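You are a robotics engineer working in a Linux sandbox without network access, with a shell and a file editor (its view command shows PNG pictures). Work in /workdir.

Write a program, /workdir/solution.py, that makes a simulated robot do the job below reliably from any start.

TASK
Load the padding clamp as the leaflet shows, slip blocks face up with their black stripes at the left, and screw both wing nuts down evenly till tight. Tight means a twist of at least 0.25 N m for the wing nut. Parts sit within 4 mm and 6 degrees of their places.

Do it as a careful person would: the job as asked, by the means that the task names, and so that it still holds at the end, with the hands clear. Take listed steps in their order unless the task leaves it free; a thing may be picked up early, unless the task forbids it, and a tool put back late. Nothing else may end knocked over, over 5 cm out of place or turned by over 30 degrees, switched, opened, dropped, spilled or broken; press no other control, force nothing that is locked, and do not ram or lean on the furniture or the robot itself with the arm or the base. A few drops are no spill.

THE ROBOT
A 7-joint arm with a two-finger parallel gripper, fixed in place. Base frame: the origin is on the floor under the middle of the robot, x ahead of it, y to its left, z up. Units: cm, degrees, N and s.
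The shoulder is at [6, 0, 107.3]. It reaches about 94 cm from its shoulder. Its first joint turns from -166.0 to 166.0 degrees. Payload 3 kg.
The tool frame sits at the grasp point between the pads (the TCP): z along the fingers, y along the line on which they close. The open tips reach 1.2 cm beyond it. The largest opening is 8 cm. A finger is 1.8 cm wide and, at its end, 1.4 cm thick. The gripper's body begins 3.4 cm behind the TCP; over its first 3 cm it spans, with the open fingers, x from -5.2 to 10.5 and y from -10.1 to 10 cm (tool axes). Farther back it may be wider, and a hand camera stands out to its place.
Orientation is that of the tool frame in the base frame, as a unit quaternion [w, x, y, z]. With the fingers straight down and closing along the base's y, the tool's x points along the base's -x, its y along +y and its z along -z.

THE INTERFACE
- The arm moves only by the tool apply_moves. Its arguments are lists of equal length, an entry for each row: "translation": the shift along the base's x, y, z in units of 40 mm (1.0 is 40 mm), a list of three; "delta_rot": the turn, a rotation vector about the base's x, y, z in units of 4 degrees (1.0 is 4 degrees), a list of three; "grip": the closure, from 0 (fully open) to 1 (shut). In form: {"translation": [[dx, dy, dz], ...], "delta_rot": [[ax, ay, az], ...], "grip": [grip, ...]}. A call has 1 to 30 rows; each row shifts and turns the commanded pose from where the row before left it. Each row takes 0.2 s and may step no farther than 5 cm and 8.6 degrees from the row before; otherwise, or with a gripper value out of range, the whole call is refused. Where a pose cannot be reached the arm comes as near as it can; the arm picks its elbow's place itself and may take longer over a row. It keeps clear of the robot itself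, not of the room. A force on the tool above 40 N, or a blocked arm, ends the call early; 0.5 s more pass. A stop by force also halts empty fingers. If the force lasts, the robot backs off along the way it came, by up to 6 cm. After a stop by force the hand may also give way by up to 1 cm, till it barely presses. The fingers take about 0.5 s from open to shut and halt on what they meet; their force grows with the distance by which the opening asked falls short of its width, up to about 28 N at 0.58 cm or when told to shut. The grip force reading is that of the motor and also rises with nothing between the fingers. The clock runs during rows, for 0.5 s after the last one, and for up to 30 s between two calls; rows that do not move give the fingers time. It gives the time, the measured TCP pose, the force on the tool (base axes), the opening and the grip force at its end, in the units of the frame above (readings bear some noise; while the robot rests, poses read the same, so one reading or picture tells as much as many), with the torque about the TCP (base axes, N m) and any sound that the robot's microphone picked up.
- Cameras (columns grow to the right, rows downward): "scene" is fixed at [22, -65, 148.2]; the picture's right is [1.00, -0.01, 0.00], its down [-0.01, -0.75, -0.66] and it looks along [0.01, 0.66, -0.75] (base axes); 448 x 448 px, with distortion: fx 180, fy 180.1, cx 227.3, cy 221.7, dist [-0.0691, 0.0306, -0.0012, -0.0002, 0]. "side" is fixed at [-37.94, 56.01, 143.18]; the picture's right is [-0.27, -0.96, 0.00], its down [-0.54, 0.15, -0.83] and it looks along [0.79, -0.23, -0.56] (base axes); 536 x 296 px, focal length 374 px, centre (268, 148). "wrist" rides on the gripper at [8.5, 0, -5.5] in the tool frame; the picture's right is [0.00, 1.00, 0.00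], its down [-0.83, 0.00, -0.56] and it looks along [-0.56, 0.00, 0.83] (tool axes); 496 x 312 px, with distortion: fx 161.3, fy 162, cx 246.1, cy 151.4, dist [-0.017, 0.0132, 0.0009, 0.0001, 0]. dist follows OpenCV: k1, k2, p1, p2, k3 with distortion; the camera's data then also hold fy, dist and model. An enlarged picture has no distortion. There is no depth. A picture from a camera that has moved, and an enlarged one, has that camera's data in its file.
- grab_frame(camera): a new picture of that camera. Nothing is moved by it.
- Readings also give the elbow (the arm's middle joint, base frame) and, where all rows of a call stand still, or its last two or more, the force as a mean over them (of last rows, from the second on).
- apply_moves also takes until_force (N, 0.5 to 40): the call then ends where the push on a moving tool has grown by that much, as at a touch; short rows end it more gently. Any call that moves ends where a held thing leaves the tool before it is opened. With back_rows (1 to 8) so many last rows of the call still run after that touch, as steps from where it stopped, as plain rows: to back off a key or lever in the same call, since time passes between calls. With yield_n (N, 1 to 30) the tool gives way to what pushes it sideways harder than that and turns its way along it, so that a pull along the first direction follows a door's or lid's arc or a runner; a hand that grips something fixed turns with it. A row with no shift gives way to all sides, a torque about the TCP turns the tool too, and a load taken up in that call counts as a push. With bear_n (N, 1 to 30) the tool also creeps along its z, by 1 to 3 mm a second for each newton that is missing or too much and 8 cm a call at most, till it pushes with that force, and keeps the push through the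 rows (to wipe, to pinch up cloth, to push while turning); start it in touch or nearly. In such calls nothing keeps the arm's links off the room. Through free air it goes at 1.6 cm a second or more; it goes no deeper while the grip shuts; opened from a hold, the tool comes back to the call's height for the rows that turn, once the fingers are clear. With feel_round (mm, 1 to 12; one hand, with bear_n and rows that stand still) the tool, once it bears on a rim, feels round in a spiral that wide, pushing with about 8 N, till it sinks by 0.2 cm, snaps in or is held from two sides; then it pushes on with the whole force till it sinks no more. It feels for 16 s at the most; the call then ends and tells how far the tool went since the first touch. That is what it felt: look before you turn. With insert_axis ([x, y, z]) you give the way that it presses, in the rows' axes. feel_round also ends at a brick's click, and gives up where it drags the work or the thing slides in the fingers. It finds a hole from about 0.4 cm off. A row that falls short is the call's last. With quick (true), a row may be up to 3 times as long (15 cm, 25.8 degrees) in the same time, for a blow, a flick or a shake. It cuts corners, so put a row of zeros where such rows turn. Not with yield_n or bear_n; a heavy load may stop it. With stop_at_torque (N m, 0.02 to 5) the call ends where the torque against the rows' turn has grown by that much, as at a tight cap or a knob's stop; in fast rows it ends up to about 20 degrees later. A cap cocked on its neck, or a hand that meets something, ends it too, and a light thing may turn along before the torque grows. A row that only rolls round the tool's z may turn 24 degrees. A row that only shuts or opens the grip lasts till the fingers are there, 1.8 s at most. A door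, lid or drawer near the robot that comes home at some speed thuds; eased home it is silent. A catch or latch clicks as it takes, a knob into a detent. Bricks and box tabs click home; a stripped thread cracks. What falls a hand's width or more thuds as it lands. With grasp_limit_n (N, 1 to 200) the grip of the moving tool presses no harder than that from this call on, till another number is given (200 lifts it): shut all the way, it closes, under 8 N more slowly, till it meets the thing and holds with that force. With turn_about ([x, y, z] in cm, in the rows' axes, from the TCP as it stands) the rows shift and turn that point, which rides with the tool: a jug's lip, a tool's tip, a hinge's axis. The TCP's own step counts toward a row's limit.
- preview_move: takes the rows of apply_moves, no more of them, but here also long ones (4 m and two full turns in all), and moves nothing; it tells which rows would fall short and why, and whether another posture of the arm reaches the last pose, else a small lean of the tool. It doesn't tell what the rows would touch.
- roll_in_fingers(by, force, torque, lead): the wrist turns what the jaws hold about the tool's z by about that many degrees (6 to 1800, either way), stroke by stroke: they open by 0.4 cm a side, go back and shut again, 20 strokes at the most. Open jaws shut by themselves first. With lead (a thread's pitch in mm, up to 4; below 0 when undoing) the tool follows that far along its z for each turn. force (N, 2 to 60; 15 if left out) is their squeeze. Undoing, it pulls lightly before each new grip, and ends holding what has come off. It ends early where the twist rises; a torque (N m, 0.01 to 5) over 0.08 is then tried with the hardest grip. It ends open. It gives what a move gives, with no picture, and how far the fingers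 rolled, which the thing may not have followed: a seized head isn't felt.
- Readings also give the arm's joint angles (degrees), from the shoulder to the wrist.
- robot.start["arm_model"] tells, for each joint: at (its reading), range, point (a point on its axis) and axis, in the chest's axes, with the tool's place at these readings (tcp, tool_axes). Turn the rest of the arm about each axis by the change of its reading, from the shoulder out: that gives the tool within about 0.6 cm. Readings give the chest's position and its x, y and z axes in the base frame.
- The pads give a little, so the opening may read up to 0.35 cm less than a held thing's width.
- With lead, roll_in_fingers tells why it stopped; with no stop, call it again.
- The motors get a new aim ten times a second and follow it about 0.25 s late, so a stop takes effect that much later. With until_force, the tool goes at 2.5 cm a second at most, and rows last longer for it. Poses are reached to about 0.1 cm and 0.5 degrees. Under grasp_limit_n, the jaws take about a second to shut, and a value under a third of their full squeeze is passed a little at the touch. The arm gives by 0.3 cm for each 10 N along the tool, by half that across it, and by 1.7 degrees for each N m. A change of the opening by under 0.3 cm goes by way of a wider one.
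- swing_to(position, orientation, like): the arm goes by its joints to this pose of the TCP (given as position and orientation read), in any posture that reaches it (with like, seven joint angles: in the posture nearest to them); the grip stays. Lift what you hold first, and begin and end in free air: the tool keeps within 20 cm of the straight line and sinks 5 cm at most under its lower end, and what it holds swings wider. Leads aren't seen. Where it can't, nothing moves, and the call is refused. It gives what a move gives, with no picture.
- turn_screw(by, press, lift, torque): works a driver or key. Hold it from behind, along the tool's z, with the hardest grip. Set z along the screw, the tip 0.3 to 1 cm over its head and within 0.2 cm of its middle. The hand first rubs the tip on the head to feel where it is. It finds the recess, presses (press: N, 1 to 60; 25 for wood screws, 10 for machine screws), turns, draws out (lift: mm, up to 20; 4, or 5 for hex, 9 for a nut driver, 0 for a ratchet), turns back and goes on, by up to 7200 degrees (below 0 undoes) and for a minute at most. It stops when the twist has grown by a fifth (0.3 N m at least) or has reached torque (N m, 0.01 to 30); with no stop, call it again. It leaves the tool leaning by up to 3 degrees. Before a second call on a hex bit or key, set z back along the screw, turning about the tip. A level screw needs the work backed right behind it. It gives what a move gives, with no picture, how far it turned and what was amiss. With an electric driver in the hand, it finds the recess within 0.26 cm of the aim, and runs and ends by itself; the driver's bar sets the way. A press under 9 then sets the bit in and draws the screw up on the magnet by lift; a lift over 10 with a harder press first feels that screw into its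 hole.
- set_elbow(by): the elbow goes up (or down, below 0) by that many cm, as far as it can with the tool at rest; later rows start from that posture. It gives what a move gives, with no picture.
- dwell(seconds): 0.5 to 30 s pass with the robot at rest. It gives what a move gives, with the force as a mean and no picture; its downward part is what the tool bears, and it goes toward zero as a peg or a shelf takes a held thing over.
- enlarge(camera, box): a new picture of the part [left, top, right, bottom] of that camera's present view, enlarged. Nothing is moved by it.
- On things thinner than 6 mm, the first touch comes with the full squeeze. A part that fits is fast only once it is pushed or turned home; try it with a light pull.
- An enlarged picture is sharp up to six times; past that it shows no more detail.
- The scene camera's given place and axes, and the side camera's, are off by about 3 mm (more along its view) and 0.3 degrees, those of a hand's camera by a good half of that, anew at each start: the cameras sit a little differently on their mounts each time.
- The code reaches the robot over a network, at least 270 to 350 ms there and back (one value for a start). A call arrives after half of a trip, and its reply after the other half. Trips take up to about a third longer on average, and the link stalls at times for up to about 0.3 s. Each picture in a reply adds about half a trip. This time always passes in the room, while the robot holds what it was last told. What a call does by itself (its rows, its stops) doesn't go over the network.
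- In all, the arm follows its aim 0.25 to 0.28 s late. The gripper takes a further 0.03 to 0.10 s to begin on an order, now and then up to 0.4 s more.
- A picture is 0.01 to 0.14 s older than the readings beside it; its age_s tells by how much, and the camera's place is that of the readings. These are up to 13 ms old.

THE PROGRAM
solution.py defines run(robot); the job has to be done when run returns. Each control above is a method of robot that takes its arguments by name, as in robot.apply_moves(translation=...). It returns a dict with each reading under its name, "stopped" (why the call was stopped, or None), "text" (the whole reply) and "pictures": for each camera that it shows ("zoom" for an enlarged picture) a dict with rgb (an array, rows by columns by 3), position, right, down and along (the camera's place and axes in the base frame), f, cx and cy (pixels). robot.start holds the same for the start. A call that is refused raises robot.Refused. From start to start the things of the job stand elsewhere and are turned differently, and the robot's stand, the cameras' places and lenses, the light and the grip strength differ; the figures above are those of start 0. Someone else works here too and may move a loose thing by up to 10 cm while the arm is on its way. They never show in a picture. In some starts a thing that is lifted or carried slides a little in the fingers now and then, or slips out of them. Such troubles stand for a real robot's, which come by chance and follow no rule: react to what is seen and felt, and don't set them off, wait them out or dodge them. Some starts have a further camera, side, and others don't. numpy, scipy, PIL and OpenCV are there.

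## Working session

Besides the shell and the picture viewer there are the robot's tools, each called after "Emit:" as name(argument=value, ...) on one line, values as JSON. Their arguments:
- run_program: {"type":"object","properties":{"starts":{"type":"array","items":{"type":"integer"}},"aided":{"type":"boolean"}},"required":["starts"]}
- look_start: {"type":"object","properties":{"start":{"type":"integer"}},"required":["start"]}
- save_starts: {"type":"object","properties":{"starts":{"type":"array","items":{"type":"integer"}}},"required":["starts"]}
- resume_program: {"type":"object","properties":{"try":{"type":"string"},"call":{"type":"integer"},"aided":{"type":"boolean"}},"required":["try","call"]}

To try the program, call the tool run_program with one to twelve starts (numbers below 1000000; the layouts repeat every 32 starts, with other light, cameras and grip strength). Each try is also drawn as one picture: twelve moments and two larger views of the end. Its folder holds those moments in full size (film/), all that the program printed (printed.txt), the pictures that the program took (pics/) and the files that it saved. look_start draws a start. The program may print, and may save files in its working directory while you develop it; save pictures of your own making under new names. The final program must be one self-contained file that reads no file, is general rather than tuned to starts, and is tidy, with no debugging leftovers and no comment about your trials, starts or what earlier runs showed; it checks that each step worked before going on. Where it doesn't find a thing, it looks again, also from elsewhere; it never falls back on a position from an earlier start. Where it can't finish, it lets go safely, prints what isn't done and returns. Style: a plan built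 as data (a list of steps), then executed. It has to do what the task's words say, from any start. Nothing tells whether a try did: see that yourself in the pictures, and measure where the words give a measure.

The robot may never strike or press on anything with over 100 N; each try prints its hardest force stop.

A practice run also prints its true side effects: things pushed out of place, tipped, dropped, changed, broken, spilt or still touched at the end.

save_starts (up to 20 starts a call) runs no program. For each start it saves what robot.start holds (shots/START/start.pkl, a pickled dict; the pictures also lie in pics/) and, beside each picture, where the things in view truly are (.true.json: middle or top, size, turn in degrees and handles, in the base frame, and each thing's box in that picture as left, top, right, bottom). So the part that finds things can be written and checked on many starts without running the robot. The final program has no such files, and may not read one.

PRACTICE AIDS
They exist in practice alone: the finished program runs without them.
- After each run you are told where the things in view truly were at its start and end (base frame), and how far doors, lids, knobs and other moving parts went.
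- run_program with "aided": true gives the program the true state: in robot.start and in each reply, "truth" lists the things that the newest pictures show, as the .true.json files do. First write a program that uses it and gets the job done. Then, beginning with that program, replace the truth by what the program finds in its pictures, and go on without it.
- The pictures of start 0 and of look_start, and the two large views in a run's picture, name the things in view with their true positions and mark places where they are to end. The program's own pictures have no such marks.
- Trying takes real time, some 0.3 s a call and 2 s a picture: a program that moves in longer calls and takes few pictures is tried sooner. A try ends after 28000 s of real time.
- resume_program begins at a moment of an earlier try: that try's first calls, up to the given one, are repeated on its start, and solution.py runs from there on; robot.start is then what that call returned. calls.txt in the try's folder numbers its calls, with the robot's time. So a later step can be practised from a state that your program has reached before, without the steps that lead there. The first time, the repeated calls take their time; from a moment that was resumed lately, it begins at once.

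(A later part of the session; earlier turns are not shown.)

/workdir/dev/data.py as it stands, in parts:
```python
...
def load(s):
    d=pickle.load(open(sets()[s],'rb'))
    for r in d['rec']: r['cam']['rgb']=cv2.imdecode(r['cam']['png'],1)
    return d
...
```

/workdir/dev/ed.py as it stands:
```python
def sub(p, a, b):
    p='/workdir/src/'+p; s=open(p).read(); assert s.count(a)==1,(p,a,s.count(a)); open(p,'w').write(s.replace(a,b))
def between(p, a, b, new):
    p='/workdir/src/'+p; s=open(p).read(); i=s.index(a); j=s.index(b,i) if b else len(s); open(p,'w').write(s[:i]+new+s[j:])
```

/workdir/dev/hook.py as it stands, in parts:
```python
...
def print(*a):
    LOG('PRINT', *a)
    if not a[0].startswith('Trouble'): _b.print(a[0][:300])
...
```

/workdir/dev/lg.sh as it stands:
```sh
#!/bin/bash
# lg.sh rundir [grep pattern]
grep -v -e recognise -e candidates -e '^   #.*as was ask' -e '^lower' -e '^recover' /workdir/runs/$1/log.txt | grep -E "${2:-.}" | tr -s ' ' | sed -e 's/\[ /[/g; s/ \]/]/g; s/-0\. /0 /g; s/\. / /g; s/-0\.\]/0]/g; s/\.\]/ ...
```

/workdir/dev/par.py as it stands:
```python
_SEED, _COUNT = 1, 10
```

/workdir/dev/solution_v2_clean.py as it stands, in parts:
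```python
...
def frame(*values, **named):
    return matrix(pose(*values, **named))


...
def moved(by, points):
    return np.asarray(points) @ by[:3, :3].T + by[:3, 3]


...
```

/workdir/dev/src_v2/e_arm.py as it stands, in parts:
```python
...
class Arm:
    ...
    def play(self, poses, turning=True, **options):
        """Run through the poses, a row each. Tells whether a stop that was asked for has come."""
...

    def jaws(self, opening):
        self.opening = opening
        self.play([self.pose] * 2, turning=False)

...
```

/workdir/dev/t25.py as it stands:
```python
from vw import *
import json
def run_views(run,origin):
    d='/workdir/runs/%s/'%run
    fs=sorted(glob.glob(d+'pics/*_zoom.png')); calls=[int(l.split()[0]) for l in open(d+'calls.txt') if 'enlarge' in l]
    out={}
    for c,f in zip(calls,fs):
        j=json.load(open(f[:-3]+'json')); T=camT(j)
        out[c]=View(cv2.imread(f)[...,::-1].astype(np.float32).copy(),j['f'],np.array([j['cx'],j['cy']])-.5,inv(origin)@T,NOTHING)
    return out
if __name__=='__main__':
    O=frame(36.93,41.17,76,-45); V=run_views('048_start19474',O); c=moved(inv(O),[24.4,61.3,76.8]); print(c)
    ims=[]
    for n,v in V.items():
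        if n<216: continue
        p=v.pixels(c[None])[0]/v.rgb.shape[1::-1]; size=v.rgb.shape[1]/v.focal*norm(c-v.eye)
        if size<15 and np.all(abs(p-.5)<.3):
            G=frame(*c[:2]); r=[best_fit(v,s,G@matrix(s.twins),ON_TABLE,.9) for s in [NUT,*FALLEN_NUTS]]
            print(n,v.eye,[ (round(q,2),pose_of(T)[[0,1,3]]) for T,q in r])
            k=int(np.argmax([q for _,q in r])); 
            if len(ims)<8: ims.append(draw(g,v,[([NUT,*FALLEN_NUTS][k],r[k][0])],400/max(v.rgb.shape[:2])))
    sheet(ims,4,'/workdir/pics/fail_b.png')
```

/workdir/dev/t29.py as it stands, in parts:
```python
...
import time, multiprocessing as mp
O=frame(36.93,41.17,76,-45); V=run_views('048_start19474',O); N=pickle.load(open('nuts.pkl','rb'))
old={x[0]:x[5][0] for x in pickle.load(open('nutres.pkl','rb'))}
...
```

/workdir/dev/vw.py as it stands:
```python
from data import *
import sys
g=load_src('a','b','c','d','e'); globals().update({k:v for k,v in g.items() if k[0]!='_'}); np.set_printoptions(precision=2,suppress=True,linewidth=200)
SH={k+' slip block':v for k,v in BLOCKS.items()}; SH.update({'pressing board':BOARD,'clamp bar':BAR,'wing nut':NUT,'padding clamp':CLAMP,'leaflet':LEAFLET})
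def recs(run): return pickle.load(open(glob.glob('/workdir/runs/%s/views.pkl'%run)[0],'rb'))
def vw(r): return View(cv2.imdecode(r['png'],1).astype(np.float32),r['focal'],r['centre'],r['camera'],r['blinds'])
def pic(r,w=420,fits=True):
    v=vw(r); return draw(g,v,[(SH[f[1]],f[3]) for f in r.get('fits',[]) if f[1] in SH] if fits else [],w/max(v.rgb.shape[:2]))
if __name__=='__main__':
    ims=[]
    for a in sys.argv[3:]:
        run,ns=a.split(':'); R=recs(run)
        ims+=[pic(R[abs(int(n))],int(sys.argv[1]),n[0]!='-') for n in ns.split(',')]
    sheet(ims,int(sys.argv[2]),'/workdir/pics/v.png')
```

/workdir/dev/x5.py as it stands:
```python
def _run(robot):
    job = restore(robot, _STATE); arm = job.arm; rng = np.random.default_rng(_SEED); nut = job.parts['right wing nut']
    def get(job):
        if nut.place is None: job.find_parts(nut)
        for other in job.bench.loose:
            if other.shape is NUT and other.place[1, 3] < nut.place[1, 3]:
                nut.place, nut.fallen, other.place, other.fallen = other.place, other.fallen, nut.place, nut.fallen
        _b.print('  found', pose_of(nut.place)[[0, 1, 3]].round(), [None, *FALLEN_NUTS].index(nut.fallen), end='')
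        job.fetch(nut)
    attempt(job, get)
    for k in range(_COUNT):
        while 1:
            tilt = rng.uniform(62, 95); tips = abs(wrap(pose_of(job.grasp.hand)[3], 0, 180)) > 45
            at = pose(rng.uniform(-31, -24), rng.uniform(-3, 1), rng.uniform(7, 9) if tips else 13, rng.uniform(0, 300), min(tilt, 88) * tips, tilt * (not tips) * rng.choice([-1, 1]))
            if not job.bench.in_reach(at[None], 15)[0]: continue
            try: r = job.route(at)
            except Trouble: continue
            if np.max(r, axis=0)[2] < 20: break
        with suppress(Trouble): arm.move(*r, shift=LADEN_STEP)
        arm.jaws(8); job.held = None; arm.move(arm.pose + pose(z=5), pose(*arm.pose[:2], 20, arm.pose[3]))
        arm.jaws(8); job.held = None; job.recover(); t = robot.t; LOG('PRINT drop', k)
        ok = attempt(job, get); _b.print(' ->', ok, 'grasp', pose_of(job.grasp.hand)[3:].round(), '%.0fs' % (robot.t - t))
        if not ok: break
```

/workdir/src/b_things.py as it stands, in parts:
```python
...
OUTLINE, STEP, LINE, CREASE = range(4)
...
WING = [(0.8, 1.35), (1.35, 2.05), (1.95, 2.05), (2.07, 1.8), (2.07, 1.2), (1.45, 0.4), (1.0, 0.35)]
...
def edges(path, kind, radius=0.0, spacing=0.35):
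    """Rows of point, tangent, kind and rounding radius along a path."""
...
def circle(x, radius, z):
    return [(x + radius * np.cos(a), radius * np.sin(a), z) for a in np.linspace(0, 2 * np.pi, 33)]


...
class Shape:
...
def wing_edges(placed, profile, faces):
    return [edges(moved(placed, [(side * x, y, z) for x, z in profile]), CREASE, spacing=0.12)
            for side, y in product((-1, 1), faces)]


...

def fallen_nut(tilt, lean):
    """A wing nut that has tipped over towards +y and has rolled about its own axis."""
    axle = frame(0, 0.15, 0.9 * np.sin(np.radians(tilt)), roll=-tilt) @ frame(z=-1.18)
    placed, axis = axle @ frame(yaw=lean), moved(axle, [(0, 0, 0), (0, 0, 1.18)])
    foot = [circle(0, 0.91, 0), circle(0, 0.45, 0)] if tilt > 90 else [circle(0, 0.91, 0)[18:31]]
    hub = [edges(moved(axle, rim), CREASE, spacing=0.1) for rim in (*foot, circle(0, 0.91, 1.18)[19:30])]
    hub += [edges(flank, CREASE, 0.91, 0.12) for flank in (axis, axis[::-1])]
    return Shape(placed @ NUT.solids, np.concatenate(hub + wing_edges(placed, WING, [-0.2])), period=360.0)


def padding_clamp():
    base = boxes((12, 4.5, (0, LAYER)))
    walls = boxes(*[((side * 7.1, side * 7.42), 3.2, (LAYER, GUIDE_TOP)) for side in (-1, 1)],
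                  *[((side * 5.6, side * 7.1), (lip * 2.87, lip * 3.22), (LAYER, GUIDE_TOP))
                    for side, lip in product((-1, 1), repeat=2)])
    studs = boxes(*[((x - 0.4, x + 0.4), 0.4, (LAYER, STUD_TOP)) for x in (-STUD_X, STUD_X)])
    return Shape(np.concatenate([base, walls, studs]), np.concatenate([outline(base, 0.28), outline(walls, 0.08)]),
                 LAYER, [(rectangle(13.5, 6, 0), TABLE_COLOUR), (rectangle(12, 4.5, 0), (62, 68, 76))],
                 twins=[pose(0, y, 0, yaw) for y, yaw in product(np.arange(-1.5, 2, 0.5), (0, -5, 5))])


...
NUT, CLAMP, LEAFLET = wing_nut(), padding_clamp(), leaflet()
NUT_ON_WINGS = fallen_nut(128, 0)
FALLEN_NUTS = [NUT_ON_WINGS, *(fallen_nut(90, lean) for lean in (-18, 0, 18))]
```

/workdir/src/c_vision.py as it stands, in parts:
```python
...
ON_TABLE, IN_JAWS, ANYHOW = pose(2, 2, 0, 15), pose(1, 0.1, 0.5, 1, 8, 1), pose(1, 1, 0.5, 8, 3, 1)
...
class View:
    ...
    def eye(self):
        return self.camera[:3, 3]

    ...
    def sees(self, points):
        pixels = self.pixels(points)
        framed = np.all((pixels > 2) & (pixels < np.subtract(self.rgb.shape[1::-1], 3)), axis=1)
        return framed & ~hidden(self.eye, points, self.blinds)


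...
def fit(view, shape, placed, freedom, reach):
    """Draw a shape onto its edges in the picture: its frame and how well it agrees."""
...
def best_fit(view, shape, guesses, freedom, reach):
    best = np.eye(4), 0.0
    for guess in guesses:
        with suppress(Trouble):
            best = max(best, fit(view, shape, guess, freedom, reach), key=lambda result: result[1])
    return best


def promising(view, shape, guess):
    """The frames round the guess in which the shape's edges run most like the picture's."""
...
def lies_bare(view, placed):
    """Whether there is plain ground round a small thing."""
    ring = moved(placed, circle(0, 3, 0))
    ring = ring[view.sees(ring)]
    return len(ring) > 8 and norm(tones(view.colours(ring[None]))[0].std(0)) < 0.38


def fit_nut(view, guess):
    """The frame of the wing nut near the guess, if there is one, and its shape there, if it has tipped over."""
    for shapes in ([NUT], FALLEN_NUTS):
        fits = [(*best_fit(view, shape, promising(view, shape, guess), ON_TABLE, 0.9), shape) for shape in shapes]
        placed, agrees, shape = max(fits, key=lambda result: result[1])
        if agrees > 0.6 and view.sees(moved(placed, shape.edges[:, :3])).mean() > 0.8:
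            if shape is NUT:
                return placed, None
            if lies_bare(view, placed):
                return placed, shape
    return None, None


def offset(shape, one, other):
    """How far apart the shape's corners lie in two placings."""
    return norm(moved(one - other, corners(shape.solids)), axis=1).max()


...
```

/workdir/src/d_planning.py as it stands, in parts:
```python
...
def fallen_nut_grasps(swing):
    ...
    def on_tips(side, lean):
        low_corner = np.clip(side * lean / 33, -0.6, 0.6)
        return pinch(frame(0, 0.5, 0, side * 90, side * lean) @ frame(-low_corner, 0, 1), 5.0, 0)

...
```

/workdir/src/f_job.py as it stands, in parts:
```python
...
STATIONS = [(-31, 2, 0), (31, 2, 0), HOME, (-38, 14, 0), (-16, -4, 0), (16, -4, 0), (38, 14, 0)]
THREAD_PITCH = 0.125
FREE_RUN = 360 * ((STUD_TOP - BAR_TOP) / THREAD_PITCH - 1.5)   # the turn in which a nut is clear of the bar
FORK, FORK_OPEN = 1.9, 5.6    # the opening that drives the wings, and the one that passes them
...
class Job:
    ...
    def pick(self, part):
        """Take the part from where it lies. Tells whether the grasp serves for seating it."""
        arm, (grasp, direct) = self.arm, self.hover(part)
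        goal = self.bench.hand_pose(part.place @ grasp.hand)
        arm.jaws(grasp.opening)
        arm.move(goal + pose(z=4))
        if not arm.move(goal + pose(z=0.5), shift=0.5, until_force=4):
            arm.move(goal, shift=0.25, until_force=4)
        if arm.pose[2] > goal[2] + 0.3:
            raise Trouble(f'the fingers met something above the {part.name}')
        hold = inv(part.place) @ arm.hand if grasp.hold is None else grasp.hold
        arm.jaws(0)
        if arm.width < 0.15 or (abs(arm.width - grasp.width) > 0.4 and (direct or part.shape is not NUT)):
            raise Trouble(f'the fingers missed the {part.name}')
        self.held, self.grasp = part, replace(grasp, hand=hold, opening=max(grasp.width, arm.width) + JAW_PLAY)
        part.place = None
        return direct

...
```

```bash
cd /workdir && dev/lg.sh 052_start19474 | grep -v -E "follow_clamp|q 0\.[0-5]|^! pick" | sed -e 's/ j3 [-0-9.]*//; s/ d \[[^]]*\]//; s/right wing nut//; s/confirm\/fit_nut //' | cut -c1-135 | head -150
```

```text
G  [0 0 1.4 90] w4.1 c0.4 True
v0 wing nut q 0.84 [-39.25 9.35 0 167.04] err [0.04 0.06 0.03] 0.1 tilt 0
pick #8 t349 [-39.24 9.34 1.45 77 0.14 -0.08] w 4.16 ([0.0, 0.1, 0.4], 20.8)
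PRINT drop 0
v4 wing nut q 0.87 [-27.01 12.77 0 90.09] err [-0.11 0.03 0.03] 0.1 tilt 0
v6 nut q 0.81 [-27.73 -0.86 0 135.81] err [-0.1 -0.03 0.12] 179.9 tilt 90
v6 nut q 0.65 [-27.67 -0.9 0 132.33] err [-0.05 -0.07 0] 176.4 tilt 90
G  [0 0.82 1.5 90 35 0] w4.0 c0.0 True
v7 nut q 0.78 [-27.61 -0.82 0 135.98] err [0.01 0.01 0.12] -180.0 tilt 90
v7 nut q 0.63 [-27.59 -0.86 0 139.39] err [0.04 -0.03 0] -176.6 tilt 90
pick #32 t407 [-28.17 -1.39 1.52 226.12 35.02 -0.11] w 3.97 ([-0.2, 0.1, -0.1], 20.9)
 #33  2: the held thing left the tool; the commanded pose is [0.1, -0.1, -0.3]
PRINT Trouble:  2: the held thing left the tool
v11 wing nut q 0.88 [-26.98 12.75 0 89.98] err [-0.08 0 0.03] 0.0 tilt 0
v13 nut q 0.84 [-28.65 -0.65 0 136.19] err [-0.11 -0.03 0.12] 179.2 tilt 90
v13 nut q 0.67 [-28.6 -0.69 0 133.07] err [-0.06 -0.08 0] 176.1 tilt 90
G  [0 0.82 1.5 90 35 0] w4.0 c0.0 True
v14 nut q 0.72 [-28.59 -0.57 0 136.62] err [-0.05 0.04 0.12] 179.7 tilt 90
pick #53 t451 [-29.16 -1.16 1.53 227.01 35.06 0.05] w 3.95 ([-0.6, -0.8, -0.8], 21.2)
put_down #59 t462 [-30.84 -1.88 8.38 226.98 -29.91 0.41] w 7.99 ([-0.7, -0.3, -0.9], 0.1)
G  [0 0 1.4 0] w1.8 c0.0 True
v15 wing nut q 0.85 [-30.57 -1.58 0 -63.11] err [-0.05 0.02 0.03] 0.9 tilt 0
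pick #66 t477 [-30.65 -1.57 1.43 116.81 0.23 -0.12] w 1.71 ([-0.8, -0.7, -0.2], 21.0)
PRINT drop 1
v19 wing nut q 0.89 [-26.97 12.67 0 89.82] err [-0.06 -0.08 0.03] -0.1 tilt 0
v22 nut q 0.76 [-24.68 -9.87 0 -171.29] err [-0.09 -0.06 0] 0.8 tilt 90
v22 nut q 0.78 [-24.66 -9.86 0 -171.69] err [-0.07 -0.05 0.12] 0.4 tilt 90
G  [0 0.82 1.5 90 35 0] w4.0 c0.0 True
v23 nut q 0.63 [-24.66 -9.76 0 -172.36] err [-0.07 0.05 0.12] -0.3 tilt 90
 #90  4: the force on the tool passed its limit at 40 N (the [-0.6, -1.8, 2.1]
PRINT Trouble:  4: the force on the tool passed its limit at 40 N (the readings are from after the stop)
v27 wing nut q 0.89 [-26.94 12.76 0 90.1] err [-0.03 0.01 0.03] 0.1 tilt 0
v30 nut q 0.77 [-24.63 -9.81 0 -171.12] err [-0.04] 0.9 tilt 90
v30 nut q 0.78 [-24.6 -9.8 0 -171.71] err [-0.01 0.01 0.12] 0.3 tilt 90
G  [0 0.82 1.5 90 35 0] w4.0 c0.0 True
v31 nut q 0.64 [-24.63 -9.76 0 -172.15] err [-0.04 0.05 0.12] -0.1 tilt 90
pick #112 t577 [-24.52 -10.63 1.51 277.94 35.1 0.06] w 3.96 ([0.0, 0.0, 0.1], 21.1)
 #113  2: the held thing left the tool; the commanded pose is [-0.5, -0.3, 0.3]
PRINT Trouble:  2: the held thing left the tool
v34 wing nut q 0.85 [-24.07 -8.95 0 32.53] err [-0.04 0.01 0.03] 0.6 tilt 0
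v36 wing nut q 0.88 [-26.96 12.79 0 89.95] err [-0.05 0.04 0.03] 0.0 tilt 0
G  [0 0 1.4 0] w1.8 c0.0 True
v37 wing nut q 0.91 [-24.04 -9.01 0 32.07] err [-0.02 -0.05 0.03] 0.1 tilt 0
pick #132 t615 [-24.08 -9 1.47 31.98 -0.21 0.14] w 1.75 ([1.1, -0.1, 0.5], 20.8)
 #135 {'heard': 'thud'} [-1.3, 0.5, 0.3]
PRINT drop 2
v41 wing nut q 0.88 [-26.88 12.76 0 90.03] err [0.03 0.02 0.03] 0.1 tilt 0
v44 nut q 0.67 [-23.73 -0.13 0 -110.54] err [0.01 -0.08 0.12] -0.5 tilt 90
G  [0 -0.2 1.4 -180] w1.5 c0.0 False
v45 nut q 0.80 [-23.77 -0.16 0 -110.09] err [-0.03 -0.11 0.12] -0.0 tilt 90
pick #159 t686 [-23.93 -0.05 1.4 69.66 0.06 0.25] w 1.52 ([-0.8, 0.7, -0.6], 21.0)
put_down #164 t695 [-25.06 1.17 7.51 40.02] w 7.95 ([0.2, -0.3, -0.4], 0.1)
G  [0 0.38 1.44 -90 -20 0] w4.0 c0.0 True
v46 nut q 0.85 [-24.79 0.91 0 -140.8] err [0.08 -0.02 0.12] -0.8 tilt 90
pick #171 t710 [-24.52 0.58 1.48 128.96 -20.06 -0.09] w 3.98 ([0.2, 1.1, 0.5], 21.5)
put_down #177 t722 [-28.43 1.18 8.05 158.91 44.78 0.07] w 7.97 ([-0.6, 0.1, -0.2], 0.0)
G  [0 0 1.4 0] w1.8 c0.0 True
v47 wing nut q 0.88 [-28.51 1.16 0 -128.17] err [0.03 -0.06 0.03] -0.1 tilt 0
pick #184 t737 [-28.48 1.11 1.34 51.6] w 1.75 ([-0.2, 0.5, -0.1], 20.9)
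PRINT drop 3
v51 wing nut q 0.87 [-27 12.76 0 90.08] err [-0.09 0.01 0.03] 0.1 tilt 0
v53 nut q 0.76 [-27.94 -3.66 0 19.94] err [-0.1 -0.07 0.12] 180.0 tilt 90
G  [0 0.82 1.5 90 35 0] w4.0 c0.0 True
v54 nut q 0.77 [-27.88 -3.64 0 19.81] err [-0.04 -0.06 0.12] 179.9 tilt 90
pick #208 t788 [-28.21 -2.83 1.52 109.6 34.85 0.01] w 3.99 ([0.6, -1.0, 3.4], 21.5)
put_down #214 t800 [-30.58 -1.96 8.3 169.62 -29.75 -0.11] w 7.94 ([0.6, 0.6, 0.5], 0.0)
G  [0 0 1.4 0] w1.8 c0.0 True
v55 wing nut q 0.86 [-30.19 -2.1 0 98.76] err [-0.02 0 0.03] -0.2 tilt 0
pick #221 t815 [-30.15 -2.06 1.32 98.85 0.15 0.21] w 1.73 ([-0.6, 0.7, -0.2], 21.1)
PRINT drop 4
v59 wing nut q 0.89 [-26.96 12.82 0 90.04] err [-0.05 0.07 0.03] 0.1 tilt 0
v62 nut q 0.76 [-28.13 1.61 0 62.69] err [0.06 0.03 0.27] 179.7 tilt 128
G  [0 0.41 1.38 90 14 0] w4.0 c0.0 True
v63 nut q 0.77 [-28.09 1.6 0 62.65] err [0.1 0.02 0.27] 179.7 tilt 128
pick #245 t865 [-28.48 1.81 1.42 152.6 14.11 0.22] w 4.15 ([0.3, -0.2, -0.3], 20.6)
put_down #251 t876 [-27.74 -2.13 7.74 152.55 -29.76 -0.05] w 8.01 ([-0.7, -1.0, 0.0], 0.0)
G  [0 0 1.4 0] w1.8 c0.0 True
v64 nut q 0.70 [-28.12 -2.38 0 62.09] err [0 -0.07 0.12] 179.1 tilt 90
G  [0 0.82 1.5 90 35 0] w4.0 c0.0 True
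PRINT Trouble: the  is no longer where it was
v69 wing nut q 0.87 [-26.91 12.82 0 90.13] err [-0.01 0.07 0.03] 0.2 tilt 0
v73 nut q 0.67 [-28.09 -2.37 0 63.24] err [0.03 -0.06 0.12] -179.7 tilt 90
G  [0 0.82 1.5 90 35 0] w4.0 c0.0 True
v74 nut q 0.63 [-28.11 -2.37 0 63.18] err [0.01 -0.06 0.12] -179.8 tilt 90
pick #277 t933 [-28.83 -1.98 1.53 152.95 35.04 -0.29] w 3.96 ([-0.2, 0.1, -1.0], 20.5)
put_down #283 t944 [-27.72 -2.11 8.33 153.33 -29.84 0.24] w 7.97 ([-0.9, -0.3, 0.5], 0.1)
G  [0 0 1.4 0] w1.8 c0.0 True
v75 wing nut q 0.90 [-27.35 -2.39 0 -135.53] err [0 -0.01 0.03] 0.5 tilt 0
pick #290 t958 [-27.41 -2.4 1.39 44.49 0 -0.11] w 1.75 ([0.3, -0.2, -0.9], 21.3)
PRINT drop 5
v79 wing nut q 0.86 [-27.02 12.75 0 90.19] err [-0.12 0 0.03] 0.2 tilt 0
v82 nut q 0.60 [-23.58 -5.49 0 -127.36] err [-0.12 -0.06 0] -0.3 tilt 90
v82 nut q 0.68 [-23.53 -5.49 0 -127.6] err [-0.07 -0.06 0.12] -0.5 tilt 90
G  [0 0.38 1.44 -90 -20 0] w4.0 c0.0 True
v83 nut q 0.77 [-23.36 -5.5 0 -127.32] err [0.1 -0.07 0.12] -0.3 tilt 90
pick #317 t1021 [-23.02 -5.78 1.48 142.77 -20.17 0.01] w 3.97 ([-0.7, 1.2, 1.0], 21.4)
put_down #323 t1032 [-25.26 -1.8 8.04 143.1 45.27 0.15] w 8.0 ([-0.6, 0.3, 0.2], 0.1)
G  [0 0 1.4 0] w1.8 c0.0 True
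v84 wing nut q 0.87 [-25.47 -1.58 0 69.72] err [-0.04 0.03 0.03] -0.2 tilt 0
pick #330 t1048 [-25.43 -1.62 1.41 69.66 -0.16 0.2] w 1.73 ([0.1, 0.3, -0.1], 20.7)
 #333 {'heard': 'thud'} [0.3, -1.2, -1.0]
measure_clamp/calibrate v86 padding clamp q 0.70 [-0.02 0.08 0 0.08] err [0.03 0.08 0] 0.1 tilt 0
measure_clamp/calibrate v87 padding clamp q 0.96 [-0.02 -0.02 0 -0.05] err [0.02 -0.01 0] -0.0 tilt 0
measure_clamp/calibrate v88 padding clamp q 0.95 [-0.01 -0.05 0 0] err [0.04 -0.05 0] 0.0 tilt 0
measure_clamp/calibrate v89 padding clamp q 0.92 [0.04 -0.05 0 0.06] err [0.09 -0.05 0] 0.1 tilt 0
measure_clamp/calibrate v90 padding clamp q 0.87 [0.02 -0.01 0 0.01] err [0.07 -0.01 0] 0.1 tilt 0
PRINT drop 6
v93 wing nut q 0.87 [-26.92 12.78 0 90.11] err [-0.01 0 0.03] 0.2 tilt 0
v97 nut q 0.77 [-38.89 -3.56 0 -124.58] err [-0.01 -0.02 0.27] 0.5 tilt 128
G  [0 0.51 1.22 -90 1 0] w4.0 c0.0 True
v98 nut q 0.78 [-38.88 -3.52 0 -124.77] err [-0.01 0.02 0.27] 0.3 tilt 128
pick #364 t1129 [-38.47 -3.8 1.25 145.08 1.13 0.1] w 4.13 ([0.0, -0.4, -0.1], 21.4)
put_down #370 t1141 [-37.44 -1.99 7.86 175.45 45.08 0.07] w 8.0 ([-0.1, -0.3, -0.4], 0.0)
G  [0 0 1.4 0] w1.8 c0.0 True
v99 nut q 0.82 [-37.41 -1.7 0 -94.05] err [-0.03 -0.07 0.12] 0.0 tilt 90
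G  [0 0.38 1.44 -90 -20 0] w4.0 c0.0 True
v100 nut q 0.86 [-37.32 -1.64 0 -93.98] err [0.07 -0.01 0.12] 0.1 tilt 90
pick #379 t1164 [-36.99 -1.7 1.48 175.88 -20.15 -0.05] w 3.98 ([1.2, -0.2, 0.4], 20.6)
put_down #385 t1176 [-37.39 -1.94 8.74 175.39 45.06 -0.35] w 8.01 ([0.4, 0.0, -0.1], 0.1)
G  [0 0 1.4 0] w1.8 c0.0 True
v101 wing nut q 0.81 [-37.58 -2.44 0 -166.75] err [0.02 -0.03 0.03] 0.3 tilt 0
G  [0 0 1.4 -180] w1.8 c0.0 True
v102 wing nut q 0.61 [-37.64 -2.46 0 -166.96] err [-0.04 -0.05 0.03] 0.1 tilt 0
pick #394 t1196 [-37.61 -2.49 1.29 193.26 -0.05 0.25] w 1.74 ([-0.2, 0.3, 0.4], 21.2)
PRINT drop 7
v106 nut q 0.79 [-22.15 2.14 0 -15.79] err [-0.04 -0.03 0.12] 0.3 tilt 90
v108 wing nut q 0.88 [-26.97 12.84 0 90.03] err [-0.06 0.05 0.03] 0.1 tilt 0
G  [0 -0.2 1.4 -150] w1.5 c1.5 False
v109 nut q 0.67 [-22.05 2.15 0 -15.25] err [0.06 -0.02 0.12] 0.8 tilt 90
pick #417 t1246 [-22.03 1.92 1.37 194.67 0.03 0.11] w 1.44 ([0.3, 0.5, -0.4], 21.4)
put_down #422 t1255 [-21.87 0.87 7.36 225.17 -0.11 0] w 8.0 ([-0.2, -0.2, 0.0], 0.1)
G  [0 0.38 1.44 -90 -20 0] w4.0 c0.0 True
v110 nut q 0.75 [-22.2 1.23 0 45.07] err [-0.09 0.05 0.12] 0.1 tilt 90
G  [0 -0.2 1.4 -180] w1.5 c0.0 False
v111 nut q 0.72 [-22.15 1.23 0 44.84] err [-0.04 0.05 0.12] -0.1 tilt 90
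pick #431 t1282 [-22.05 1.06 1.41 224.6 -0.12 -0.23] w 1.51 ([0.2, -0.3, -0.4], 20.5)
put_down #436 t1291 [-21.88 -2.23 7.46 224.6 -0.11 0.11] w 8.02 ([-0.4, -0.8, 0.1], 0.1)
G  [0 0.38 1.44 -90 -20 0] w4.0 c0.0 True
v112 nut q 0.79 [-22.1 -1.92 0 46.46] err [-0.06 0.08 0.12] 1.5 tilt 90
pick #443 t1307 [-22.42 -1.62 1.44 316.56 -20.03 -0.28] w 3.96 ([-0.5, 0.4, 0.2], 21.0)
 #445  8: the held thing left the tool; the commanded pose is {'heard': 'thud'} [-0.6, 0.1, 0.5]
! put_down #445  8: the held thing left the tool
PRINT Trouble:  8: the held thing left the tool
 #446 {'heard': 'thud, thud'} [0.2, 0.1, -0.2]
v116 wing nut q 0.87 [-26.93 12.77 0 90.02] err [-0.02 -0.02 0.03] 0.1 tilt 0
v125 nut q 0.63 [27.07 23.35 0 98.34] err [53.97 10.57 0.02] 8.4 tilt 0
v127 nut q 0.64 [27.06 23.35 0 98.49] err [53.97 10.57 0.02] 8.5 tilt 0
v133 nut q 0.67 [11.45 2.83 0 -32.92] err [38.36 -9.95 0.07] -122.9 tilt 0
v133 nut q 0.68 [10.8 1.29 0 94.29] err [37.71 -11.5 -0.1] 4.3 tilt 0
v134 nut q 0.61 [-10.82 0.84 0 -97.25] err [16.09 -11.94 -0.1] 172.8 tilt 0
```

```bash
cd /workdir && sed -n '240,252p' runs/052_start19474/calls.txt; head -3 runs/052_start19474/calls.txt; grep -n -B9 -A4 '#90 ' runs/052_start19474/log.txt | grep -v "q 0\.[0-5]" | tr -s ' ' | cut -c1-200; echo; dev/lg.sh 052_start19474 | grep -v -E "follow_clamp|q 0\.[0-5]|^! pick" | tail -n +151 | grep -E "PRINT|^G" | uniq -c; cd dev; python vw.py 380 4 052_start19474:-23,-65,-102,-133 2>&1 | tail -2
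```

```text
240 508.4 s enlarge
241 510.5 s enlarge
242 516.5 s apply_moves
243 520.5 s apply_moves
244 520.8 s enlarge
245 524.0 s apply_moves
246 525.2 s apply_moves
247 527.8 s apply_moves
248 529.4 s apply_moves
249 530.6 s apply_moves
250 532.1 s apply_moves
251 533.5 s apply_moves
252 534.9 s apply_moves
1 4.3 s apply_moves
2 4.6 s enlarge
3 14.4 s apply_moves
85- fit confirm/fit_nut v22 nut q 0.76 [ -24.68 -9.87 -0. -171.29 0. -0. ] d [ 0.17 0.31 -0. 179.71 0. -0. ] err [-0.09 -0.06 0. ] 0.8 tilt 90
86- fit confirm/fit_nut v22 nut q 0.78 [ -24.66 -9.86 -0. -171.69 0. -0. ] d [-0.51 -0.26 -0. 89.31 0. -0. ] err [-0.07 -0.05 0.12] 0.4 tilt 90
87-choose_grasp #83 t502 [-30.96 -5.43 37.76 90.13 -0.15 0.06] w 8.0 j3 -10.2 right wing nut [-0. 0.82 1.5 90. 35. -0. ] w4.0 c0.0 True
92- fit confirm/fit_nut v23 nut q 0.63 [ -24.66 -9.76 -0. -172.36 0. -0. ] d [ 0.1 1.02 -0. -90.67 0. -0. ] err [-0.07 0.05 0.12] -0.3 tilt 90
93: #90 stopped in row 4: the force on the tool passed its limit at 40 N (the [-0.6, -1.8, 2.1]
94:! pick #90 stopped in row 4: the force on the tool passed its limit at 40 N (the readings are from after the stop); the commanded pose is now the measured one
95-PRINT Trouble: stopped in row 4: the force on the tool passed its limit at 40 N (the readings are from after the stop); the commanded pose is now the measured one
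96- fit recover/follow_clamp v24 padding clamp q 0.83 [-0.04 0.02 0. 0.14 0. 0. ] d [-0.04 0.02 0. 0.14 0. 0. ] err [0.01 0.02 0. ] 0.2 tilt 0
97-recover #97 t544 [-0.05 -5.04 37.52 90.13 -0.11 -0.04] w 8.0 j3 -20.8 ([-0.1, -0.4, -0.6], 0.0)

      7 PRINT Trouble: the right wing nut is not in sight
```

View /workdir/pics/v.png

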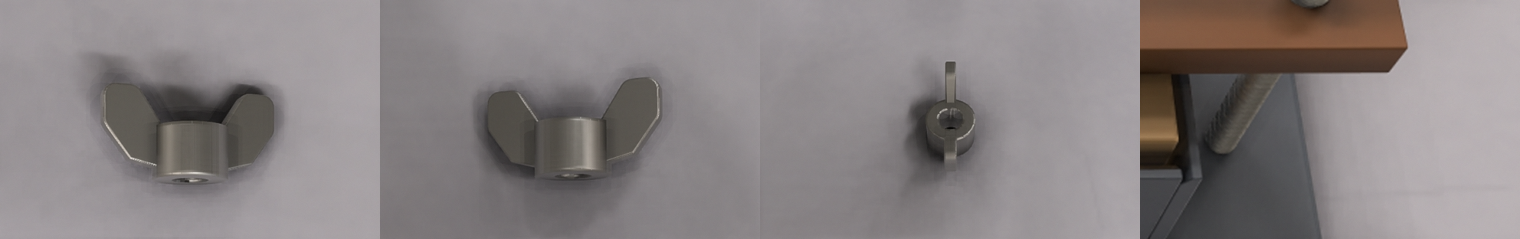

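```bash
cd /workdir/dev && cat > t33.py <<'EOF'
from t25 import *
N=pickle.load(open('nuts.pkl','rb')); D=[]
for i,r in enumerate(recs('052_start19474')[:113]):
    F=[x for x in r.get('fits',[]) if 'nut' in x[1]]
    if F:
        k=int(np.argmax([x[4] for x in F]))
        if F[k][4]>.52 and (k or F[k][4]<.8): D.append((i,vw(r),F[k][3],[(0,0),(128,0),(90,-1),(90,0),(90,1)][k]))
D+=[(o[1],vw(o[6]),o[5],(90,1)) for o in N if o[2]=='nut' and o[3]>.7][1:]
D+=[(o[1],vw(o[6]),o[5],(0,0)) for o in N if o[2]=='wing nut' and o[3]>.6 and o[0][:3]>'036'][::14]
def model(P,tilt,lean):
    R,H,r,t,L,Z,Ru,Hu,tu=P[:9]; W=P[9:].reshape(-1,2)
    if not tilt:
        return Shape(NUT.solids,np.concatenate([edges(circle(0,r,Hu)[::-1],STEP),edges(circle(0,Ru,Hu),CREASE)]+wing_edges(np.eye(4),W[:4],(-tu,tu))))
    axle = frame(0, 0.15, Z * np.sin(np.radians(tilt)), roll=-tilt) @ frame(z=-H)
    placed, axis = axle @ frame(yaw=lean*L*30), moved(axle, [(0, 0, 0), (0, 0, H)])
    foot = [circle(0, R, 0), circle(0, r, 0)] if tilt > 90 else [circle(0, R, 0)[18:31]]
    hub = [edges(moved(axle, rim), CREASE, spacing=0.1) for rim in (*foot, circle(0, R, H)[19:30])]
    hub += [edges(flank, CREASE, R, 0.12) for flank in (axis, axis[::-1])]
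    return Shape(placed @ NUT.solids, np.concatenate(hub + wing_edges(placed, W, [-t])), period=360.0)
def score(P,show=False):
    M={k:model(P,*k) for k in {d[3] for d in D}}
    q=np.array([fit(v,M[k],T,ON_TABLE,.2)[1] for _,v,T,k in D])
    if show:
        for k in sorted(M): print(k,np.sort([a for a,d in zip(q,D) if d[3]==k]))
    return -np.mean((1-q)**2)
if __name__=='__main__':
    P=np.r_[.91,1.18,.45,.2,.6,.9,.86,1.15,.17,np.ravel(WING)]; best=score(P,1)
    for step in (.05,.03,.02):
        for i in range(len(P)):
            if i==5: continue
            for s in (-step,step):
                while 1:
                    Q=P.copy(); Q[i]+=s; q=score(Q)
                    if q<=best+.0004: break
                    P,best=Q,q
        print(best,P)
    score(P,1)
EOF
time python t33.py
```

```text
(0, 0) [0.61 0.72 0.73 0.74 0.78 0.79 0.8  0.8  0.81 0.82 0.82 0.83 0.84 0.85 0.85 0.86 0.86 0.86 0.87 0.87 0.91 0.91]
(90, -1) [0.57 0.63 0.66 0.67 0.67 0.68 0.71 0.77 0.79 0.8  0.82 0.82 0.84 0.85 0.86]
(90, 1) [0.63 0.63 0.68 0.69 0.72 0.72 0.76 0.77 0.77 0.77 0.78 0.79 0.8  0.8  0.84 0.86]
(128, 0) [0.76 0.77 0.77 0.78]
-0.05622467783526206 [0.91 1.18 0.45 0.2  0.6  0.9  0.86 1.15 0.17 0.8  1.35 1.35 2.05 1.95 2.05 2.07 1.8  2.07 1.2  1.45 0.4  1.05 0.35]
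-0.05256890655921897 [0.88 1.18 0.45 0.17 0.6  0.9  0.86 1.15 0.17 0.8  1.35 1.35 2.05 1.95 2.05 2.07 1.8  2.07 1.2  1.45 0.4  1.05 0.35]
-0.052144559593931994 [0.88 1.18 0.45 0.17 0.6  0.9  0.86 1.15 0.17 0.8  1.35 1.35 2.05 1.95 2.05 2.07 1.8  2.07 1.22 1.45 0.4  1.05 0.35]
(0, 0) [0.61 0.72 0.73 0.74 0.78 0.79 0.8  0.8  0.81 0.82 0.82 0.83 0.84 0.85 0.85 0.86 0.86 0.86 0.87 0.87 0.91 0.91]
(90, -1) [0.59 0.64 0.65 0.69 0.71 0.71 0.73 0.75 0.79 0.8  0.8  0.85 0.87 0.89 0.9 ]
(90, 1) [0.65 0.66 0.72 0.73 0.74 0.75 0.76 0.78 0.79 0.79 0.79 0.81 0.82 0.84 0.87 0.92]
(128, 0) [0.7  0.7  0.8  0.84]
real	1m56.905s
user	1m56.273s
sys	0m0.680s
```

```bash
cd /workdir/dev && cat > e.py <<'EOF'
from ed import *
between('b_things.py','def fallen_nut(tilt, lean):','def padding_clamp','''def fallen_nut(tilt, lean):
    """A wing nut that has tipped over towards +y and has rolled about its own axis."""
    axle = frame(0, 0.15, 0.9 * np.sin(np.radians(tilt)), roll=-tilt) @ frame(z=-1.18)
    placed, axis = axle @ frame(yaw=lean), moved(axle, [(0, 0, 0), (0, 0, 1.18)])
    foot = [circle(0, 0.9, 0), circle(0, 0.45, 0)] if tilt > 90 else [circle(0, 0.9, 0)[18:31]]
    hub = [edges(moved(axle, rim), CREASE, spacing=0.1) for rim in (*foot, circle(0, 0.9, 1.18)[19:30])]
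    hub += [edges(flank, CREASE, 0.88, 0.12) for flank in (axis, axis[::-1])]
    return Shape(placed @ NUT.solids, np.concatenate(hub + wing_edges(placed, WING, [-0.17])), period=360.0)


''')
sub('b_things.py',"FALLEN_NUTS = [NUT_ON_WINGS, *(fallen_nut(90, lean) for lean in (-18, 0, 18))]","FALLEN_NUTS = [NUT_ON_WINGS, fallen_nut(90, -18), fallen_nut(90, 18)]")
between('c_vision.py','def fit_nut(view, guess):','def offset(','''def fit_nut(view, guess):
    """The frame of the wing nut near the guess, if there is one, and its shape there, if it has tipped over."""
    found, best = (None, None), 0.54
    for fallen in (None, *FALLEN_NUTS):
        shape = fallen or NUT
        placed, agrees = best_fit(view, shape, promising(view, shape, guess), ON_TABLE, 0.9)
        if agrees > best and view.sees(moved(placed, shape.edges[:, :3])).mean() > 0.8:
            if not fallen and agrees > 0.64:
                return placed, None
            if lies_bare(view, placed):
                found, best = (placed, fallen), agrees
    return found


''')
sub('d_planning.py','np.clip(side * lean / 33, -0.6, 0.6)','np.clip(side * lean / 25, -0.85, 0.85)')
sub('e_arm.py','''    def jaws(self, opening):
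        self.opening = opening
        self.play([self.pose] * 2, turning=False)''','''    def jaws(self, opening, **options):
        self.opening = opening
        self.play([self.pose] * 2, turning=False, **options)''')
sub('f_job.py','''        arm.jaws(0)
''','''        arm.jaws(0, grasp_limit_n=GENTLE_GRIP if part.fallen else FULL_GRIP)
''')
sub('f_job.py','''THREAD_PITCH = 0.125
''','''GENTLE_GRIP, FULL_GRIP = 9, 200
THREAD_PITCH = 0.125
''')
EOF
python e.py; echo "_SEED, _COUNT = 2, 10" > par.py; ./build.sh spy hook state par x5
```

```text
(no output)
```

Emit:
resume_program(try="049_start19474", call=158, aided=true)

```text
start 19474: the program ran to its end; ended at 1091 s after 353 calls; force stops 0; side effects: none; picture: runs/053_start19474/film.png
truly, at the start (base frame, cm): yellow slip block middle [16.1, 61.0, 76.8], turned 149.0 degrees; pink slip block middle [15.6, 47.2, 76.8], turned -46.0 degrees; white slip block middle [51.1, 14.5, 76.8], turned -42.0 degrees; green slip block middle [53.8, 25.6, 76.8], turned -58.0 degrees; plywood pressing board middle [70.8, 19.4, 76.8], turned -141.0 degrees; brown clamp bar middle [34.1, 27.8, 76.7], turned -35.0 degrees; wing nut middle [26.9, 69.2, 77.0], turned 45.0 degrees; wing nut middle [15.7, 75.5, 77.0], turned 122.0 degrees; padding clamp middle [36.9, 41.2, 81.9], turned -45.0 degrees; leaflet middle [48.8, 53.1, 89.3], turned -45.0 degrees
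truly, at the end (base frame, cm): yellow slip block middle [36.9, 41.3, 78.4], turned -45.0 degrees; pink slip block middle [36.9, 41.2, 80.0], turned -45.0 degrees; white slip block middle [36.9, 41.3, 81.6], turned -45.0 degrees; green slip block middle [36.9, 41.2, 83.2], turned -45.0 degrees; plywood pressing board middle [37.0, 41.1, 84.8], turned 135.0 degrees; brown clamp bar middle [36.9, 41.3, 86.3], turned -45.0 degrees; wing nut middle [26.9, 69.2, 77.0], turned 45.0 degrees; wing nut middle [26.7, 49.8, 76.9], turned -164.0 degrees; padding clamp middle [36.9, 41.2, 81.9], turned -45.0 degrees; leaflet middle [48.8, 53.1, 89.3], turned -45.0 degrees; red wrapped booklet pack middle [59.7, 67.3, 98.1], turned 135.0 degrees; red wrapped booklet pack middle [59.8, 67.5, 94.7], turned 135.0 degrees
  found [-39.   9. -13.] 0  found [-33.  -2. -81.] 3  found [-34.  -1.  10.] 0 -> True grasp [-180.   -0.    0.] 81s
  found [-17.  -2.  75.] 3  found [-16. -14. 171.] 1  found [-26.  -1.  44.] 0 -> True grasp [ 0. -0.  0.] 200s
  found [-34.  -1. 113.] 1  found [-37.  -3. -66.] 2 -> True grasp [-180.   -0.    0.] 109s
  found [-14.  -2.  51.] 2  found [-13.  -1.  50.] 2  found [-13.  -1.  60.] 2  found [-13.  -1.  61.] 2  found [-13.  -1.  61.] 2  found [-13.  -1.  61.] 2  found [-13.  -1.  61.] 2  found [-13.  -1.  61.] 2 -> False grasp [-180.   -0.    0.] 263s
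```

```bash
cd /workdir && dev/lg.sh 053_start19474 | grep -v -E "follow_clamp|q 0\.[0-4]|^! pick|\[-2[67].[0-9]* 12\.[678]|^! put" | sed -e 's/ j3 [-0-9.]*//; s/ d \[[^]]*\]//; s/right wing nut//; s/confirm\/fit_nut //; s/; the commanded pose is//' | cut -c1-125 | head -90
```

```text
G  [0 0 1.4 90] w4.1 c0.4 True
v0 wing nut q 0.84 [-39.24 9.33 0 166.86] err [0.04 0.04 0.03] -0.1 tilt 0
pick #8 t349 [-39.25 9.38 1.4 77 0.11 0.03] w 4.14 ([0.0, 0.0, 0.6], 21.1)
PRINT drop 0
v4 wing nut q 0.88 [-27 12.75 0 89.99] err [-0.1 0 0.03] 0.0 tilt 0
v8 nut q 0.82 [-32.77 -1.62 0 -81.04] err [-0.12 -0.02 0.12] 0.0 tilt 90
G  [0 0.51 1.5 90 35 0] w4.0 c0.0 True
v9 nut q 0.52 [-32.72 -1.73 0 -83.47] err [-0.07 -0.13 0.12] -2.4 tilt 90
v9 nut q 0.60 [-32.73 -1.58 0 -82.74] err [-0.08 0.02 0.12] -1.7 tilt 90
pick #34 t404 [-32.28 -1.64 1.52 7.69 35.09 0.22] w 4.06 ([-0.4, 0.0, 1.3], 7.2)
 #37  13: the held thing left the tool [-0.1, -0.5, 0.3]
PRINT Trouble:  13: the held thing left the tool
v12 wing nut q 0.81 [-33.66 -1.43 0 10.41] err [-0.02 0.02 0.03] -0.5 tilt 0
G  [0 0 1.4 -180] w1.8 c0.0 True
v15 wing nut q 0.68 [-33.63 -1.46 0 -169.46] err [0.01 0 0.03] -0.4 tilt 0
pick #56 t453 [-33.65 -1.42 1.33 190.65] w 1.7 ([-0.9, 0.9, 0.0], 21.3)
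 #58 {'heard': 'thud'} [0.2, -0.3, 0.8]
PRINT drop 1
v21 nut q 0.79 [-16.61 -2.43 0 75.02] err [-0.01 -0.04 0.12] -179.9 tilt 90
G  [0 0.51 1.5 90 35 0] w4.0 c0.0 True
v22 nut q 0.76 [-16.55 -2.43 0 74.57] err [0.05 -0.04 0.12] 179.6 tilt 90
pick #80 t504 [-17.12 -2.27 1.53 164.34 34.93 -0.2] w 4.02 ([-0.3, -0.7, 0.4], 8.2)
 #82  5: the held thing left the tool [-1.1, 0.0, 1.3]
PRINT Trouble:  5: the held thing left the tool
put_down #88 t520 [-27.76 -1.94 7.73 194.73 -30.18 -0.14] w 8.02 ([-0.3, 0.0, 0.0], 0.0)
v30 nut q 0.69 [-16.36 -13.6 0 171.19] err [0.03 0.03 0.27] 0.2 tilt 128
G  [0 0.27 1.38 90 14 0] w4.0 c0.0 True
v31 wing nut q 0.60 [-16.26 -13.02 0 179.15] err [0.14 0.62 0.23] 8.2 tilt 128
v31 nut q 0.70 [-16.36 -13.61 0 170.12] err [0.03 0.03 0.27] -0.8 tilt 128
pick #109 t567 [-16.46 -13.86 1.41 260.36 13.98 0] w 4.17 ([0.5, 0.6, 0.3], 8.1)
put_down #115 t581 [-22.14 -1.84 7.69 320.26 -30.02 -0.08] w 7.94 ([0.1, -0.8, 0.5], 0.1)
G  [0 0 1.4 0] w1.8 c0.0 True
v32 nut q 0.71 [-22.2 -2.18 0 -130.07] err [0.05 0.07 0.12] -0.0 tilt 90
G  [0 -0.2 1.4 -180] w1.5 c0.0 False
v33 nut q 0.78 [-22.23 -2.27 0 -130.93] err [0.02 -0.02 0.12] -0.9 tilt 90
pick #125 t614 [-22.39 -2.11 1.35 49.19 0.23 0.01] w 1.56 ([0.8, -0.1, 1.0], 7.5)
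put_down #130 t622 [-25.1 -1.91 7.49 49.19 0.23 0.01] w 8.0 ([-0.1, 0.5, 1.0], 0.0)
G  [0 0.17 1.44 -90 -20 0] w4.0 c0.0 True
v34 nut q 0.75 [-24.91 -2.09 0 -131.07] err [0.03 0.01 0.12] -0.0 tilt 90
pick #137 t639 [-24.8 -2.24 1.45 138.72 -20.13 0.07] w 4.01 ([-1.2, -0.4, 0.4], 8.2)
 #139  5: the held thing left the tool [-1.4, 0.0, -0.1]
PRINT Trouble:  5: the held thing left the tool
v37 wing nut q 0.81 [-25.86 -0.98 0 44.32] err [0 -0.09 0.03] 0.4 tilt 0
G  [0 0 1.4 0] w1.8 c0.0 True
v40 wing nut q 0.91 [-25.84 -0.95 0 -135.66] err [0.02 -0.05 0.03] 0.4 tilt 0
pick #158 t677 [-25.79 -0.97 1.45 44.49 0 -0.11] w 1.73 ([0.7, -0.5, 0.3], 21.2)
PRINT drop 2
v44 wing nut q 0.87 [-27 12.84 0 90.11] err [-0.1 0.09 0.03] 0.2 tilt 0
v47 nut q 0.80 [-33.56 -1.39 0 112.68] err [-0.07 0.07 0.27] -179.3 tilt 128
G  [0 0.27 1.38 90 14 0] w4.0 c0.0 True
v48 wing nut q 0.58 [-32.91 -1.18 0 -61.32] err [0.59 0.28 0.23] 6.7 tilt 128
v48 nut q 0.68 [-33.48 -1.41 0 112.89] err [0.01 0.05 0.27] -179.1 tilt 128
pick #181 t726 [-33.76 -1.43 1.41 202.65 14.17 0.02] w 4.15 ([1.1, 0.3, 3.9], 8.1)
 #184  7: the held thing left the tool [-0.9, 0.0, -0.5]
! lower #184  7: the held thing left the tool
PRINT Trouble:  7: the held thing left the tool
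v55 nut q 0.79 [-37.43 -3.1 0 -65.68] err [-0.11 -0.09 0.12] 0.4 tilt 90
G  [0 0.51 1.5 90 35 0] w4.0 c0.0 True
v56 nut q 0.78 [-37.37 -3.04 0 -65.5] err [-0.06 -0.03 0.12] 0.5 tilt 90
pick #205 t775 [-36.92 -2.81 1.52 24.71 34.91 0.16] w 4.05 ([0.5, 0.0, 0.5], 8.0)
put_down #211 t789 [-37.15 -2.27 8.04 84.65 -30.11 0.1] w 7.94 ([-0.1, -0.6, 1.2], 0.2)
G  [0 0 1.4 -180] w1.8 c0.0 True
v57 wing nut q 0.74 [-37.13 -2.44 0 157.05] err [0.04 0.01 0.03] 1.1 tilt 0
pick #218 t806 [-37.14 -2.45 1.49 157.13 0.1 -0.06] w 1.75 ([0.0, 0.6, -0.1], 21.4)
 #220 {'heard': 'thud'} [-0.5, -0.2, -0.2]
PRINT drop 3
v61 wing nut q 0.87 [-27 12.77 0 90.18] err [-0.09 0.02 0.03] 0.2 tilt 0
v63 nut q 0.89 [-13.72 -1.56 0 50.6] err [-0.1 -0.01 0.12] 179.7 tilt 90
G  [-0.77 0.62 2.18 150 45 12] w1.5 c5.5 False
v64 nut q 0.59 [-13.68 -1.54 0 50.05] err [-0.05 0.01 0.12] 179.1 tilt 90
PRINT Trouble: the fingers missed the 
v70 nut q 0.90 [-13.48 -1.49 0 49.51] err [-0.07 -0.01 0.12] 179.6 tilt 90
v70 nut q 0.51 [-13.48 -1.48 0 49.59] err [-0.07 -0.01 0.12] 179.6 tilt 90
G  [-0.77 0.62 2.18 150 45 12] w1.5 c5.5 False
v71 nut q 0.65 [-13.45 -1.45 0 49.21] err [-0.04 0.03 0.12] 179.3 tilt 90
v71 nut q 0.55 [-13.54 -1.54 0 47.35] err [-0.12 -0.07 0.12] 177.4 tilt 90
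PRINT Trouble: the fingers missed the 
v77 nut q 0.88 [-13.35 -1.29 0 60.17] err [-0.01 -0.02 0.12] -179.8 tilt 90
G  [-0.88 0.69 2.11 150 50 12] w1.5 c5.8 False
v78 nut q 0.70 [-13.31 -1.3 0 60.47] err [0.03 -0.04 0.12] -179.5 tilt 90
v78 nut q 0.58 [-13.32 -1.31 0 59.9] err [0.02 -0.04 0.12] 179.9 tilt 90
PRINT Trouble: the fingers missed the 
v84 nut q 0.90 [-13.35 -1.17 0 61.14] err [-0.01 -0.05 0.12] -179.8 tilt 90
! choose_grasp #293 the hand cannot get at the 
PRINT Trouble: the hand cannot get at the 
v90 nut q 0.89 [-13.39 -1.08 0 61.22] err [-0.05 0.04 0.12] -179.7 tilt 90
G  [-0.88 0.69 2.11 150 50 12] w1.5 c5.8 False
v91 nut q 0.74 [-13.31 -1.08 0 60.96] err [0.03 0.04 0.12] -180.0 tilt 90
v91 nut q 0.58 [-13.32 -1.09 0 60.98] err [0.02 0.03 0.12] -180.0 tilt 90
! choose_grasp #306 the hand cannot get at the 
```

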